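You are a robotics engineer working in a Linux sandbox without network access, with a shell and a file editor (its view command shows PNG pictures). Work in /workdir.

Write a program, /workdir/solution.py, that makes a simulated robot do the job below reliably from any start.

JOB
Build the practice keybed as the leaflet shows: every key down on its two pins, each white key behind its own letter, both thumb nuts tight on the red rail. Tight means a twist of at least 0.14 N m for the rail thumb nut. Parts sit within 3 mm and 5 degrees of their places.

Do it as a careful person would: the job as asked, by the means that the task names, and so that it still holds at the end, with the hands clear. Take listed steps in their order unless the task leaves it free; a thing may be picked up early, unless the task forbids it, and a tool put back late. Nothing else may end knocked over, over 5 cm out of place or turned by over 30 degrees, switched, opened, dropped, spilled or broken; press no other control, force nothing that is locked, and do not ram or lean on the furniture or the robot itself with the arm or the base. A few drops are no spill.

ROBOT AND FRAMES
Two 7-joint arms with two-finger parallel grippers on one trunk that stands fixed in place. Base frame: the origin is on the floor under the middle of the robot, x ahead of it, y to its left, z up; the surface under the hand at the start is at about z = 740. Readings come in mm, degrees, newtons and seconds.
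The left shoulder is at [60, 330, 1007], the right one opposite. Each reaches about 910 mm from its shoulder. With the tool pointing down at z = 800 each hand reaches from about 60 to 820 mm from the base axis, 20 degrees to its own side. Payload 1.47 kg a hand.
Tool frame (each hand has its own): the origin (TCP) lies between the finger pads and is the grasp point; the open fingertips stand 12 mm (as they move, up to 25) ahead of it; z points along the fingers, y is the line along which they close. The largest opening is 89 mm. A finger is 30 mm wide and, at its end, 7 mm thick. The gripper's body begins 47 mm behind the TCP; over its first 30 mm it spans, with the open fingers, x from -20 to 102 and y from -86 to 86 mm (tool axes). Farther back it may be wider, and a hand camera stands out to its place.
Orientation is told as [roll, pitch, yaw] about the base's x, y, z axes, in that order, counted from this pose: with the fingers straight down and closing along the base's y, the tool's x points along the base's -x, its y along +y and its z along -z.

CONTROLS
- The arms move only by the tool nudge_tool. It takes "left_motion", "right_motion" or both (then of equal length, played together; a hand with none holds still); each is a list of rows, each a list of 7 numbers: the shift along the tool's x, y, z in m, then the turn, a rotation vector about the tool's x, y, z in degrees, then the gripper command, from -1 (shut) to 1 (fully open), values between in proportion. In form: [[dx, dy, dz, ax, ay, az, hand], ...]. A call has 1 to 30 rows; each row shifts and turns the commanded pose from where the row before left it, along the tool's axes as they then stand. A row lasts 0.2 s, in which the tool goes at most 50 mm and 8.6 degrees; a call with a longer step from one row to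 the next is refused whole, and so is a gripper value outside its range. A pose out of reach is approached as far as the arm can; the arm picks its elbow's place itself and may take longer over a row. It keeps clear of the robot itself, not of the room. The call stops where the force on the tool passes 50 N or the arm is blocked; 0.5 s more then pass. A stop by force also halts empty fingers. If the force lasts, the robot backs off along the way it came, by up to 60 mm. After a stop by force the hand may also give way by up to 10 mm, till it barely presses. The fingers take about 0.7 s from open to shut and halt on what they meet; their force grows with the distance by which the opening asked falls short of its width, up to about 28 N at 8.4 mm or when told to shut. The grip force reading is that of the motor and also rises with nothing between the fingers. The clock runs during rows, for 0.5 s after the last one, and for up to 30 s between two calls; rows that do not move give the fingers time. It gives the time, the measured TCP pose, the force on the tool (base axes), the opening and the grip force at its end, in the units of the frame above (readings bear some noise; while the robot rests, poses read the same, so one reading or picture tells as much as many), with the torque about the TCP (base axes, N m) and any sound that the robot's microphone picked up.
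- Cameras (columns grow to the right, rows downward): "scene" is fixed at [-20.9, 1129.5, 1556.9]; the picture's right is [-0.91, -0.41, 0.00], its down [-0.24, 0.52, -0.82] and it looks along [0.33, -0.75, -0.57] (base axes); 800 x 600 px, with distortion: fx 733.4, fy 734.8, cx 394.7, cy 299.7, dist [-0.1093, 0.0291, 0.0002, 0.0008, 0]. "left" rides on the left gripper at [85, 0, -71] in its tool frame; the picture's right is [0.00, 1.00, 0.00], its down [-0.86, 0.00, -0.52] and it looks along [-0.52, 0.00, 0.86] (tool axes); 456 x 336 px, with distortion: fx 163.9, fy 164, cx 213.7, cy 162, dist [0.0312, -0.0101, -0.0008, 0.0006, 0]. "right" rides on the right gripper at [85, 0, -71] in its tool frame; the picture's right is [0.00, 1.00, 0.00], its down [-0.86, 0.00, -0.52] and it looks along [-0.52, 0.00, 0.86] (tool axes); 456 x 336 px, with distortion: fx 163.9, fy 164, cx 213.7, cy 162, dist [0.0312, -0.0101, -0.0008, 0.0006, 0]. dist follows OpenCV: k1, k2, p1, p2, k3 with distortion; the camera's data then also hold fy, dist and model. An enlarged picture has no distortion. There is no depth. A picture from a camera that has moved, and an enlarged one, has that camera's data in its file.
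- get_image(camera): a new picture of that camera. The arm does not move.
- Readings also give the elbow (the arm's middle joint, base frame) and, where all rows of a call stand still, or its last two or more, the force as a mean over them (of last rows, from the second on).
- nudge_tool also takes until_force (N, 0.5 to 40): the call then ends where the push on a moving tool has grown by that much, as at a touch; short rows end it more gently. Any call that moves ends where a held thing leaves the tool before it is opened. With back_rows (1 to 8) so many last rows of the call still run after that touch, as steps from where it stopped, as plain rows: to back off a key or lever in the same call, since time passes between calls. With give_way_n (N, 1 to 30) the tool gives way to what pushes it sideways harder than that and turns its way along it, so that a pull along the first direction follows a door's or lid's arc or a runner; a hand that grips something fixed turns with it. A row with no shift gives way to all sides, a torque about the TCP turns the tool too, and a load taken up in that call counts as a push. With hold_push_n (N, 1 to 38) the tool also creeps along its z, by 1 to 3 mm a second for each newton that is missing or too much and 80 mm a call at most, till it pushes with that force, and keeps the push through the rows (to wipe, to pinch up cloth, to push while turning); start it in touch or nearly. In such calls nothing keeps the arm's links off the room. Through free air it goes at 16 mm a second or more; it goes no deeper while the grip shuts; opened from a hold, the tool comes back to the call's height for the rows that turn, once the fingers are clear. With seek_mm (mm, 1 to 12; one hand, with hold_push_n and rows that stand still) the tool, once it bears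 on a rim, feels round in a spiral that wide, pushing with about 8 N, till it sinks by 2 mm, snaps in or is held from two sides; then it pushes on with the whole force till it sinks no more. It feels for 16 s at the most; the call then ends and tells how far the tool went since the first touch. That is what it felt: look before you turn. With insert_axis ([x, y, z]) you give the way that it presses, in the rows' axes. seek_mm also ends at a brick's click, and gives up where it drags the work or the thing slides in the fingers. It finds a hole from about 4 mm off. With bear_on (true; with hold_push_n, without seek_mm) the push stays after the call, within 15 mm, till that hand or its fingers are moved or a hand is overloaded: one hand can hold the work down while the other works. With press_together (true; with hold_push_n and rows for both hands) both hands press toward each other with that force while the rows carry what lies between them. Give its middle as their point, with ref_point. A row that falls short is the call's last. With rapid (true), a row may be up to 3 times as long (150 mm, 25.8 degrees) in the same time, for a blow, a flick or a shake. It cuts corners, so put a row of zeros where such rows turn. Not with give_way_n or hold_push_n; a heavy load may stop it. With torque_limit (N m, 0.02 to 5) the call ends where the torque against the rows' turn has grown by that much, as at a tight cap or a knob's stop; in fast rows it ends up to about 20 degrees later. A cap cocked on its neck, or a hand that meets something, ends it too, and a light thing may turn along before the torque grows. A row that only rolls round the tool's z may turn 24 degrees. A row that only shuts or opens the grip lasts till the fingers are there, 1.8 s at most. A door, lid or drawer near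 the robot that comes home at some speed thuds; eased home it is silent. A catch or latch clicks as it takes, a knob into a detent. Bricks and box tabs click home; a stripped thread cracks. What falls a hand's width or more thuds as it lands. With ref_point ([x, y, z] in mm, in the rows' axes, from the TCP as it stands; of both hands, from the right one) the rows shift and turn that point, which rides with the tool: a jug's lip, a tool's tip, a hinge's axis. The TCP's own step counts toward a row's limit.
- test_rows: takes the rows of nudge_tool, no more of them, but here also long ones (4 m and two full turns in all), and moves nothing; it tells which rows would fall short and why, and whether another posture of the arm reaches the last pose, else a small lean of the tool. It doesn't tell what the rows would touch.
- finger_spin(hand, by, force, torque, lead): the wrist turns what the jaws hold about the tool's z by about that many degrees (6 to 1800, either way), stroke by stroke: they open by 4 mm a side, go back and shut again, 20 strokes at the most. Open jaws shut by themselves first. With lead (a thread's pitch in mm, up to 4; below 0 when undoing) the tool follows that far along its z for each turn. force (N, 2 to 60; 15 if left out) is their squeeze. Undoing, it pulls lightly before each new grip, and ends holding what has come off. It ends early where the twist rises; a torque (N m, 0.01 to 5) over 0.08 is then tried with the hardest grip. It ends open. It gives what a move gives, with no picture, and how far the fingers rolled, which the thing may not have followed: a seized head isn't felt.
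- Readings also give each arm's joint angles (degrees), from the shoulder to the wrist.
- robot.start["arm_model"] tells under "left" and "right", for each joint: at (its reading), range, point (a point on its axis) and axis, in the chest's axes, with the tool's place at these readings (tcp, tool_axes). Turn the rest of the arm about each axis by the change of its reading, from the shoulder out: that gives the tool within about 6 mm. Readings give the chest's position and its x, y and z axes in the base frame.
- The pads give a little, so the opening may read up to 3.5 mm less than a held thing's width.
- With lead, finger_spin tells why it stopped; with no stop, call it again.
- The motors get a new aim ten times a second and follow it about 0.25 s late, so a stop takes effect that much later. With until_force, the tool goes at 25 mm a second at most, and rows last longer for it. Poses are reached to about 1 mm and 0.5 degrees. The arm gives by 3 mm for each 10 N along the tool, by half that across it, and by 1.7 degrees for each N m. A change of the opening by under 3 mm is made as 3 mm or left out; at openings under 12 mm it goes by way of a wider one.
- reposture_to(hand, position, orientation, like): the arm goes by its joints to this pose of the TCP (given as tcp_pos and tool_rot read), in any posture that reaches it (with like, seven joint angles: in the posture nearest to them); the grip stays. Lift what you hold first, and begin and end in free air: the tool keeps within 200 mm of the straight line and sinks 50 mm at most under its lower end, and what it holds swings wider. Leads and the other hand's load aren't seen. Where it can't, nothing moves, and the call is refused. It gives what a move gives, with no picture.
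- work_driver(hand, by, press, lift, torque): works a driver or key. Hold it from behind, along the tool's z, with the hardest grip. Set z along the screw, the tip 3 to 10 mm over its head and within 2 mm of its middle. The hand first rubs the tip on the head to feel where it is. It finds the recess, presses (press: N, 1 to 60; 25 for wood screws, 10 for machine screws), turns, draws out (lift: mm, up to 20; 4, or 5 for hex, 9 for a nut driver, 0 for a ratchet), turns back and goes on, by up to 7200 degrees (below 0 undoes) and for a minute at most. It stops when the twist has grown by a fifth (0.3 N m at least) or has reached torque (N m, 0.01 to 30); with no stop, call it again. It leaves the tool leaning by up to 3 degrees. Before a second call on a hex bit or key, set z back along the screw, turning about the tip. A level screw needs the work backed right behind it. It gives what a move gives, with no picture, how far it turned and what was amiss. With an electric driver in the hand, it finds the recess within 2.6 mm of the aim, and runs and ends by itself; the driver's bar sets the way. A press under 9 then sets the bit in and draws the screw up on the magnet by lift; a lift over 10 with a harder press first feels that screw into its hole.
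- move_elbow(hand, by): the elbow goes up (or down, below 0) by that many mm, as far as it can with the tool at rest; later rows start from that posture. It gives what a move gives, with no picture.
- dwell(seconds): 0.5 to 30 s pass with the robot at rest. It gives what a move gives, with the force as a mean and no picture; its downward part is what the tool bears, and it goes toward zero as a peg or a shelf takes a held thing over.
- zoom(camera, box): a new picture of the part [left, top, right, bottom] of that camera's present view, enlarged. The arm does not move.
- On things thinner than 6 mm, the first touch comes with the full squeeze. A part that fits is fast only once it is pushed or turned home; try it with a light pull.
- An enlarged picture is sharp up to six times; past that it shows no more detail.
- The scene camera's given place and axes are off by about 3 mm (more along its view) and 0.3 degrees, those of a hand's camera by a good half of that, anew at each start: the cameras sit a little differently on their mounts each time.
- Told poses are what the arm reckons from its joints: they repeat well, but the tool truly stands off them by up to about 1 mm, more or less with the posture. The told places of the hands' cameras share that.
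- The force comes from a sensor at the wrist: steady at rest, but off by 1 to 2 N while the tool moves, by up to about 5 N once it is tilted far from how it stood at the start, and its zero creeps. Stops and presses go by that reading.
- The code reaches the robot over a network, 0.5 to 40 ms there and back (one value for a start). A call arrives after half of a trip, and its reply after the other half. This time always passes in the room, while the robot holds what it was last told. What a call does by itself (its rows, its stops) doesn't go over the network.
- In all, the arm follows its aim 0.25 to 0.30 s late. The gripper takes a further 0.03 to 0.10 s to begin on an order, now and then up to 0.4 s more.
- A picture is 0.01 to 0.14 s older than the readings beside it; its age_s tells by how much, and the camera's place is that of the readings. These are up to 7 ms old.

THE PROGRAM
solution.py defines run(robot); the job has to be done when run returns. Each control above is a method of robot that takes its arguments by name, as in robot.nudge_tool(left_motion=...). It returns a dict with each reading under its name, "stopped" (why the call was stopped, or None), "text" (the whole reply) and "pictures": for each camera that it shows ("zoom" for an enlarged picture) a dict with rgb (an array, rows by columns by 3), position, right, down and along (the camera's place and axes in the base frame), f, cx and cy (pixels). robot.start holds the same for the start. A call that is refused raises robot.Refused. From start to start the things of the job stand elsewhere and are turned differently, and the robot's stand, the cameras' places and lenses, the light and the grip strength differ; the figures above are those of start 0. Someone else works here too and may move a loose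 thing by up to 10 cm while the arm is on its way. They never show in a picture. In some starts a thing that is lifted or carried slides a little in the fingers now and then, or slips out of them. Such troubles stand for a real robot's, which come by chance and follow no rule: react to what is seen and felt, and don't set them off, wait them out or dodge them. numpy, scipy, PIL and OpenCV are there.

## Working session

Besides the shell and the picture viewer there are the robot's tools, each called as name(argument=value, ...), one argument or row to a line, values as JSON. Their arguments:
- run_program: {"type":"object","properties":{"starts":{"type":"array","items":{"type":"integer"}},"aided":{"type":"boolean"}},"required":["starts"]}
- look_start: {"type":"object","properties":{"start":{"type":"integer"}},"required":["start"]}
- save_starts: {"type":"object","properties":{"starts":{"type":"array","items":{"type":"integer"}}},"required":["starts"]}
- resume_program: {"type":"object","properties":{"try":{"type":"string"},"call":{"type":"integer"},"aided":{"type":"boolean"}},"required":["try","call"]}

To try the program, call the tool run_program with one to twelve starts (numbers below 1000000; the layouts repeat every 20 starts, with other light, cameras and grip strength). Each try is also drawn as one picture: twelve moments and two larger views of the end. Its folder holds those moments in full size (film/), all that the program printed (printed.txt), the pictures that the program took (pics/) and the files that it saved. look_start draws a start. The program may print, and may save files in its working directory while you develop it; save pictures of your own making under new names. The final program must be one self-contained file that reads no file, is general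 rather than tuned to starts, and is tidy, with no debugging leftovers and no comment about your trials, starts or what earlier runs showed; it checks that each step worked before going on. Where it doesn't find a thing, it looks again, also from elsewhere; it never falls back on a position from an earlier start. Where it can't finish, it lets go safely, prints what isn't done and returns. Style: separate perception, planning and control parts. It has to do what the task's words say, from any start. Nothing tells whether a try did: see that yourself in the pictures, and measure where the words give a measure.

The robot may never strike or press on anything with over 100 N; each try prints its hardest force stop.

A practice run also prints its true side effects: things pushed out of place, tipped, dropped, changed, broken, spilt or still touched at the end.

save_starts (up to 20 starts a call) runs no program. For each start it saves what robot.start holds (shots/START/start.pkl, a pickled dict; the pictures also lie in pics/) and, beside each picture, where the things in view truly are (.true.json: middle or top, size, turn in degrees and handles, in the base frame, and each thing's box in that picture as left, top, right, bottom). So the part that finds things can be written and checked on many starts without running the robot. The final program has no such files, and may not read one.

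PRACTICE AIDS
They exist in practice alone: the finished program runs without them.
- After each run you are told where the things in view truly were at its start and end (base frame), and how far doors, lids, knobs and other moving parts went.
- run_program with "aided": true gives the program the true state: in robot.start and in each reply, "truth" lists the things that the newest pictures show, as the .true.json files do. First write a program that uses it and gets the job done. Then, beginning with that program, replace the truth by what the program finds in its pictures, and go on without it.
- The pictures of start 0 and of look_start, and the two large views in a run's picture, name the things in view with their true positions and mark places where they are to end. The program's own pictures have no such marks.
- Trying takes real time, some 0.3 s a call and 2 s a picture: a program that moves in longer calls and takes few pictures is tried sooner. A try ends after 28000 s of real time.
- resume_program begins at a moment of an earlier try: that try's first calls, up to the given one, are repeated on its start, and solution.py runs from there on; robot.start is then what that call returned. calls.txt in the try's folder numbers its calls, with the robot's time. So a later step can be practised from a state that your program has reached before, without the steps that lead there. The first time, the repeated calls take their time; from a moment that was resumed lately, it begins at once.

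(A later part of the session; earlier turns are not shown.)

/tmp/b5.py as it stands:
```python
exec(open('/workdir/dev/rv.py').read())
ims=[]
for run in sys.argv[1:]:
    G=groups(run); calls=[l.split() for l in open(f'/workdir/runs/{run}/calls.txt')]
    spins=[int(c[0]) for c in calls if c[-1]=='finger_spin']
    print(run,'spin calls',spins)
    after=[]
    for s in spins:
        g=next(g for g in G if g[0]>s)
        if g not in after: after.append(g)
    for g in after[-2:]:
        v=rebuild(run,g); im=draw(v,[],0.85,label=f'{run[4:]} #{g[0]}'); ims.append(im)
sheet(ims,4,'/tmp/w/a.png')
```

run_program(
  starts=[71,73,74,78],
)

```text
start 71: the program ran to its end; ended at 1727 s after 665 calls; force stops 0; side effects: none; picture: runs/041_start71/film.png
truly, at the start (base frame, mm): key frame middle [513.0, 125.0, 788.0], turned -90.0 degrees; low c piano key middle [410.0, 355.0, 761.0], turned -94.0 degrees; d piano key middle [391.0, -218.0, 761.0], turned 100.0 degrees; e piano key middle [410.0, -49.0, 761.0], turned -93.0 degrees; f piano key middle [583.0, -105.0, 761.0], turned -86.0 degrees; g piano key middle [410.0, 299.0, 761.0], turned -90.0 degrees; a piano key middle [583.0, 355.0, 761.0], turned -94.0 degrees; b piano key middle [410.0, 467.0, 761.0], turned -89.0 degrees; high c piano key middle [410.0, -161.0, 761.0], turned -91.0 degrees; sharp piano key middle [583.0, 299.0, 766.0], turned -89.0 degrees; sharp piano key middle [410.0, 411.0, 766.0], turned -88.0 degrees; sharp piano key middle [583.0, 411.0, 766.0], turned -91.0 degrees; sharp piano key middle [410.0, -105.0, 766.0], turned -90.0 degrees; sharp piano key middle [583.0, -49.0, 766.0], turned -89.0 degrees; cheek block middle [557.0, 520.0, 770.0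], turned 130.0 degrees; cheek block middle [647.0, -249.0, 769.0], turned 67.0 degrees
truly, at the end (base frame, mm): key frame middle [513.0, 125.0, 788.0], turned -90.0 degrees; low c piano key middle [523.0, 207.0, 785.0], turned -90.0 degrees; d piano key middle [524.0, 184.0, 785.0], turned -90.0 degrees; e piano key middle [524.0, 161.0, 785.0], turned -90.0 degrees; f piano key middle [524.0, 137.0, 785.0], turned -90.0 degrees; g piano key middle [524.0, 114.0, 785.0], turned -90.0 degrees; a piano key middle [524.0, 90.0, 785.0], turned -90.0 degrees; b piano key middle [523.0, 67.0, 785.0], turned -90.0 degrees; high c piano key middle [523.0, 43.0, 785.0], turned -90.0 degrees; sharp piano key middle [548.0, 198.0, 790.0], turned -90.0 degrees; sharp piano key middle [547.0, 128.0, 790.0], turned -90.0 degrees; sharp piano key middle [547.0, 170.0, 790.0], turned -90.0 degrees; sharp piano key middle [546.0, 75.0, 790.0], turned -90.0 degrees; sharp piano key middle [548.0, 101.0, 790.0], turned -90.0 degrees; cheek block middle [523.0, 234.0, 786.0], turned 90.0 degrees; cheek block middle [523.0, 16.0, 786.0], turned 90.0 degrees
D key: the D key is not to be seen
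D key: the D key is not to be seen
The keybed is built.

start 73: the program ran to its end; ended at 834 s after 508 calls; force stops 0; side effects: none; picture: runs/041_start73/film.png
truly, at the start (base frame, mm): key frame middle [413.0, 25.0, 788.0], turned -90.0 degrees; low c piano key middle [310.0, 255.0, 761.0], turned -94.0 degrees; d piano key middle [310.0, -317.0, 761.0], turned -89.0 degrees; e piano key middle [310.0, -149.0, 761.0], turned -93.0 degrees; f piano key middle [483.0, -205.0, 761.0], turned -86.0 degrees; g piano key middle [310.0, 199.0, 761.0], turned -90.0 degrees; a piano key middle [483.0, 255.0, 761.0], turned -94.0 degrees; b piano key middle [310.0, 367.0, 761.0], turned -89.0 degrees; high c piano key middle [310.0, -261.0, 761.0], turned -91.0 degrees; sharp piano key middle [483.0, 199.0, 766.0], turned -89.0 degrees; sharp piano key middle [310.0, 311.0, 766.0], turned -88.0 degrees; sharp piano key middle [483.0, 311.0, 766.0], turned -91.0 degrees; sharp piano key middle [310.0, -205.0, 766.0], turned -90.0 degrees; sharp piano key middle [483.0, -149.0, 766.0], turned -89.0 degrees; cheek block middle [551.0, 408.0, 770.0], turned -170.0 degrees; cheek block middle [483.0, -317.0, 769.0], turned -90.0 degrees
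truly, at the end (base frame, mm): key frame middle [414.0, 25.0, 788.0], turned -90.0 degrees; low c piano key middle [424.0, 108.0, 785.0], turned -90.0 degrees; d piano key middle [424.0, 84.0, 785.0], turned -90.0 degrees; e piano key middle [424.0, 61.0, 785.0], turned -90.0 degrees; f piano key middle [424.0, 37.0, 785.0], turned -90.0 degrees; g piano key middle [424.0, 14.0, 785.0], turned -90.0 degrees; a piano key middle [424.0, -10.0, 785.0], turned -90.0 degrees; b piano key middle [424.0, -33.0, 785.0], turned -90.0 degrees; high c piano key middle [424.0, -57.0, 785.0], turned -90.0 degrees; sharp piano key middle [448.0, 70.0, 790.0], turned -90.0 degrees; sharp piano key middle [447.0, -25.0, 790.0], turned -90.0 degrees; sharp piano key middle [448.0, 28.0, 790.0], turned -90.0 degrees; sharp piano key middle [447.0, 2.0, 790.0], turned -90.0 degrees; sharp piano key middle [448.0, 98.0, 790.0], turned -90.0 degrees; cheek block middle [423.0, -83.0, 786.0], turned 90.0 degrees; cheek block middle [424.0, 133.0, 786.0], turned -90.0 degrees
high C key: the high C key is no longer where it was
The keybed is built.

start 74: the program ran to its end; ended at 895 s after 555 calls; force stops 0; side effects: none; picture: runs/041_start74/film.png
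truly, at the start (base frame, mm): key frame middle [531.0, 171.0, 788.0], turned -87.0 degrees; low c piano key middle [418.0, 396.0, 761.0], turned -91.0 degrees; d piano key middle [445.0, -175.0, 761.0], turned -86.0 degrees; e piano key middle [420.0, -13.0, 761.0], turned 110.0 degrees; f piano key middle [612.0, -55.0, 761.0], turned -83.0 degrees; g piano key middle [420.0, 340.0, 761.0], turned -87.0 degrees; a piano key middle [590.0, 404.0, 761.0], turned -91.0 degrees; b piano key middle [412.0, 508.0, 761.0], turned -86.0 degrees; high c piano key middle [442.0, -119.0, 761.0], turned -88.0 degrees; sharp piano key middle [593.0, 348.0, 766.0], turned -86.0 degrees; sharp piano key middle [415.0, 452.0, 766.0], turned -85.0 degrees; sharp piano key middle [588.0, 460.0, 766.0], turned -88.0 degrees; sharp piano key middle [439.0, -63.0, 766.0], turned -87.0 degrees; sharp piano key middle [610.0, 1.0, 766.0], turned -86.0 degrees; cheek block middle [591.0, 554.0, 769.0], turned -160.0 degrees; cheek block middle [628.0, -194.0, 769.0], turned 69.0 degrees
truly, at the end (base frame, mm): key frame middle [532.0, 172.0, 788.0], turned -87.0 degrees; low c piano key middle [539.0, 254.0, 785.0], turned -87.0 degrees; d piano key middle [539.0, 231.0, 785.0], turned -87.0 degrees; e piano key middle [540.0, 208.0, 785.0], turned -87.0 degrees; f piano key middle [543.0, 184.0, 785.0], turned -87.0 degrees; g piano key middle [543.0, 160.0, 785.0], turned -87.0 degrees; a piano key middle [544.0, 137.0, 785.0], turned -87.0 degrees; b piano key middle [546.0, 114.0, 785.0], turned -87.0 degrees; high c piano key middle [547.0, 90.0, 785.0], turned -87.0 degrees; sharp piano key middle [563.0, 246.0, 790.0], turned -87.0 degrees; sharp piano key middle [569.0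, 123.0, 790.0], turned -87.0 degrees; sharp piano key middle [563.0, 218.0, 790.0], turned -87.0 degrees; sharp piano key middle [566.0, 176.0, 790.0], turned -87.0 degrees; sharp piano key middle [567.0, 150.0, 790.0], turned -87.0 degrees; cheek block middle [537.0, 280.0, 786.0], turned 93.0 degrees; cheek block middle [547.0, 64.0, 786.0], turned 93.0 degrees
right thumb nut: the right thumb nut does not go over its pins
The keybed is built.

start 78: the program ran to its end; ended at 794 s after 467 calls; force stops 0; side effects: none; picture: runs/041_start78/film.png
truly, at the start (base frame, mm): key frame middle [463.0, 125.0, 788.0], turned -90.0 degrees; low c piano key middle [360.0, 355.0, 761.0], turned -94.0 degrees; d piano key middle [360.0, -217.0, 761.0], turned -89.0 degrees; e piano key middle [329.0, -55.0, 761.0], turned 88.0 degrees; f piano key middle [533.0, -105.0, 761.0], turned -86.0 degrees; g piano key middle [360.0, 299.0, 761.0], turned -90.0 degrees; a piano key middle [533.0, 355.0, 761.0], turned -94.0 degrees; b piano key middle [360.0, 467.0, 761.0], turned -89.0 degrees; high c piano key middle [360.0, -161.0, 761.0], turned -91.0 degrees; sharp piano key middle [533.0, 299.0, 766.0], turned -89.0 degrees; sharp piano key middle [360.0, 411.0, 766.0], turned -88.0 degrees; sharp piano key middle [533.0, 411.0, 766.0], turned -91.0 degrees; sharp piano key middle [360.0, -105.0, 766.0], turned -90.0 degrees; sharp piano key middle [533.0, -49.0, 766.0], turned -89.0 degrees; cheek block middle [521.0, 519.0, 767.0], turned 52.0 degrees; cheek block middle [533.0, -217.0, 769.0], turned -90.0 degrees
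truly, at the end (base frame, mm): key frame middle [463.0, 126.0, 788.0], turned -90.0 degrees; low c piano key middle [473.0, 208.0, 785.0], turned -89.0 degrees; d piano key middle [472.0, 185.0, 785.0], turned -89.0 degrees; e piano key middle [473.0, 161.0, 785.0], turned -89.0 degrees; f piano key middle [474.0, 138.0, 785.0], turned -90.0 degrees; g piano key middle [473.0, 114.0, 785.0], turned -90.0 degrees; a piano key middle [474.0, 91.0, 785.0], turned -90.0 degrees; b piano key middle [474.0, 68.0, 785.0], turned -90.0 degrees; high c piano key middle [474.0, 44.0, 785.0], turned -89.0 degrees; sharp piano key middle [497.0, 199.0, 790.0], turned -89.0 degrees; sharp piano key middle [497.0, 76.0, 790.0], turned -90.0 degrees; sharp piano key middle [498.0, 129.0, 790.0], turned -90.0 degrees; sharp piano key middle [498.0, 103.0, 790.0], turned -90.0 degrees; sharp piano key middle [497.0, 171.0, 790.0], turned -89.0 degrees; cheek block middle [474.0, 17.0, 786.0], turned -89.0 degrees; cheek block middle [473.0, 235.0, 786.0], turned -90.0 degrees
A key: the fingers met something at the A key
The keybed is built.
```

```bash
cd /workdir && sed -i 's/draw(v,\[\],0.85/draw(v,[],0.6/; s/sheet(ims,4/sheet(ims,6/' /tmp/b5.py && timeout 100 python3 /tmp/b5.py 038_start50 038_start52 038_start57 041_start71 041_start73 041_start74 041_start78; md5sum solution.py runs/041_start78/solution.py; grep -n "open(\|pickle\|truth\|import " solution.py
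```

```text
038_start50 spin calls [438, 440, 442, 481, 483, 485, 487]
038_start52 spin calls [591, 593, 595, 620, 622]
038_start57 spin calls [461, 463, 465, 487, 489]
041_start71 spin calls [633, 635, 657, 659, 661]
041_start73 spin calls [476, 478, 480, 502, 504]
041_start74 spin calls [460, 462, 464, 549, 551]
041_start78 spin calls [434, 436, 438, 461, 463]
ff9cf43f3d0f00c1521a103abb18dfe4  solution.py
ff9cf43f3d0f00c1521a103abb18dfe4  runs/041_start78/solution.py
7:from dataclasses import dataclass
8:from itertools import pairwise, product
10:import cv2
11:import numpy as np
12:from scipy.ndimage import maximum_filter1d, minimum_filter1d
13:from scipy.spatial import Delaunay
14:from scipy.spatial.transform import Rotation
```

View /tmp/w/a.png

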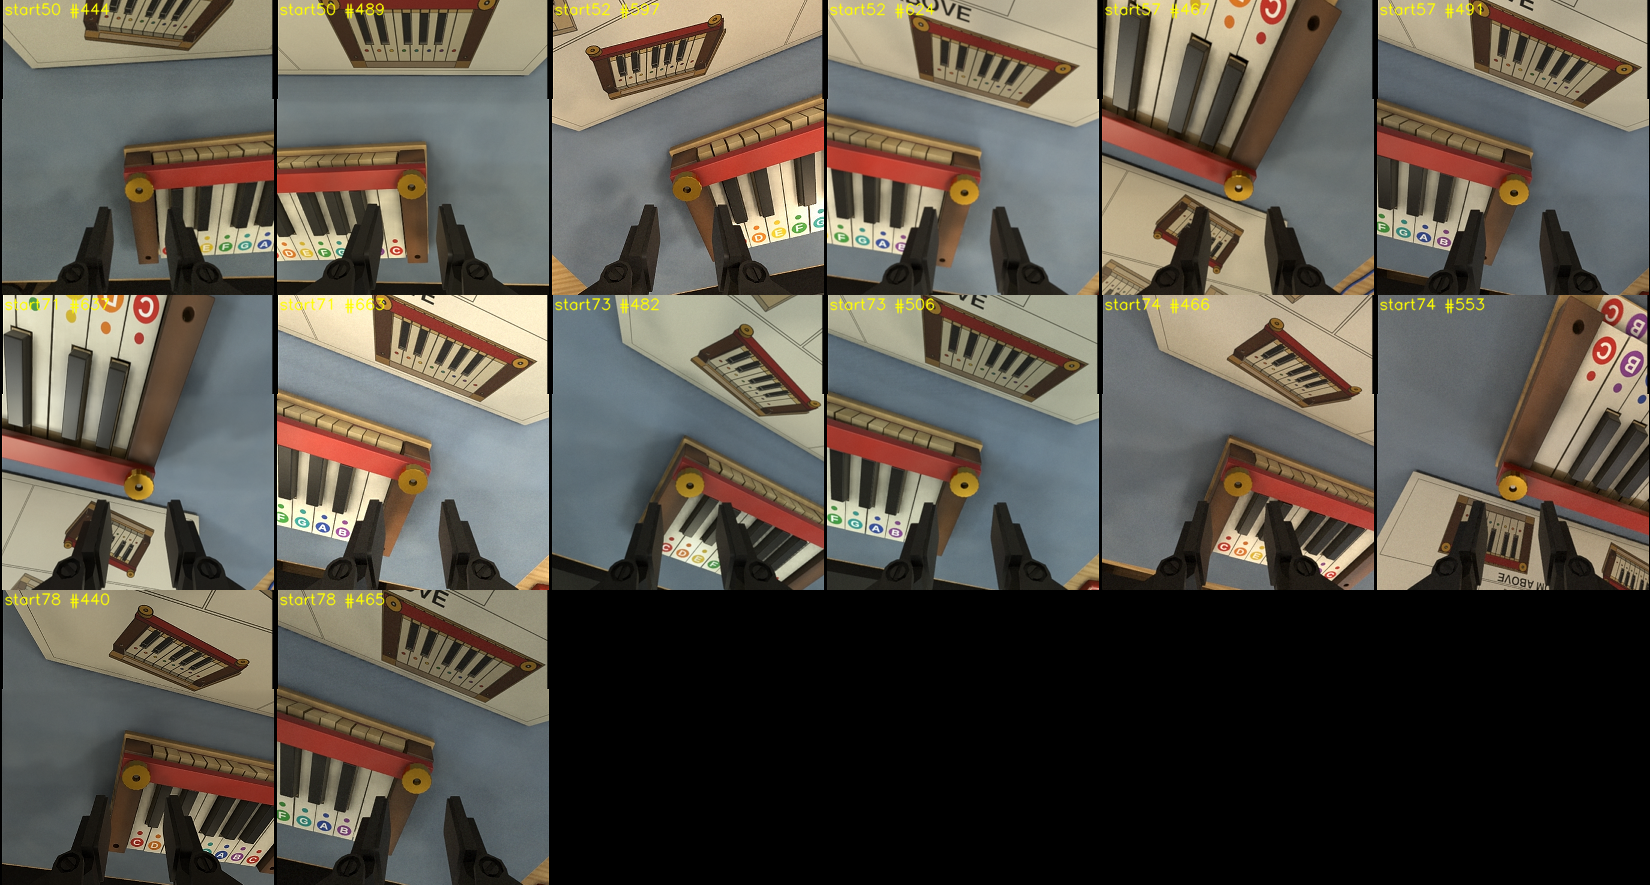

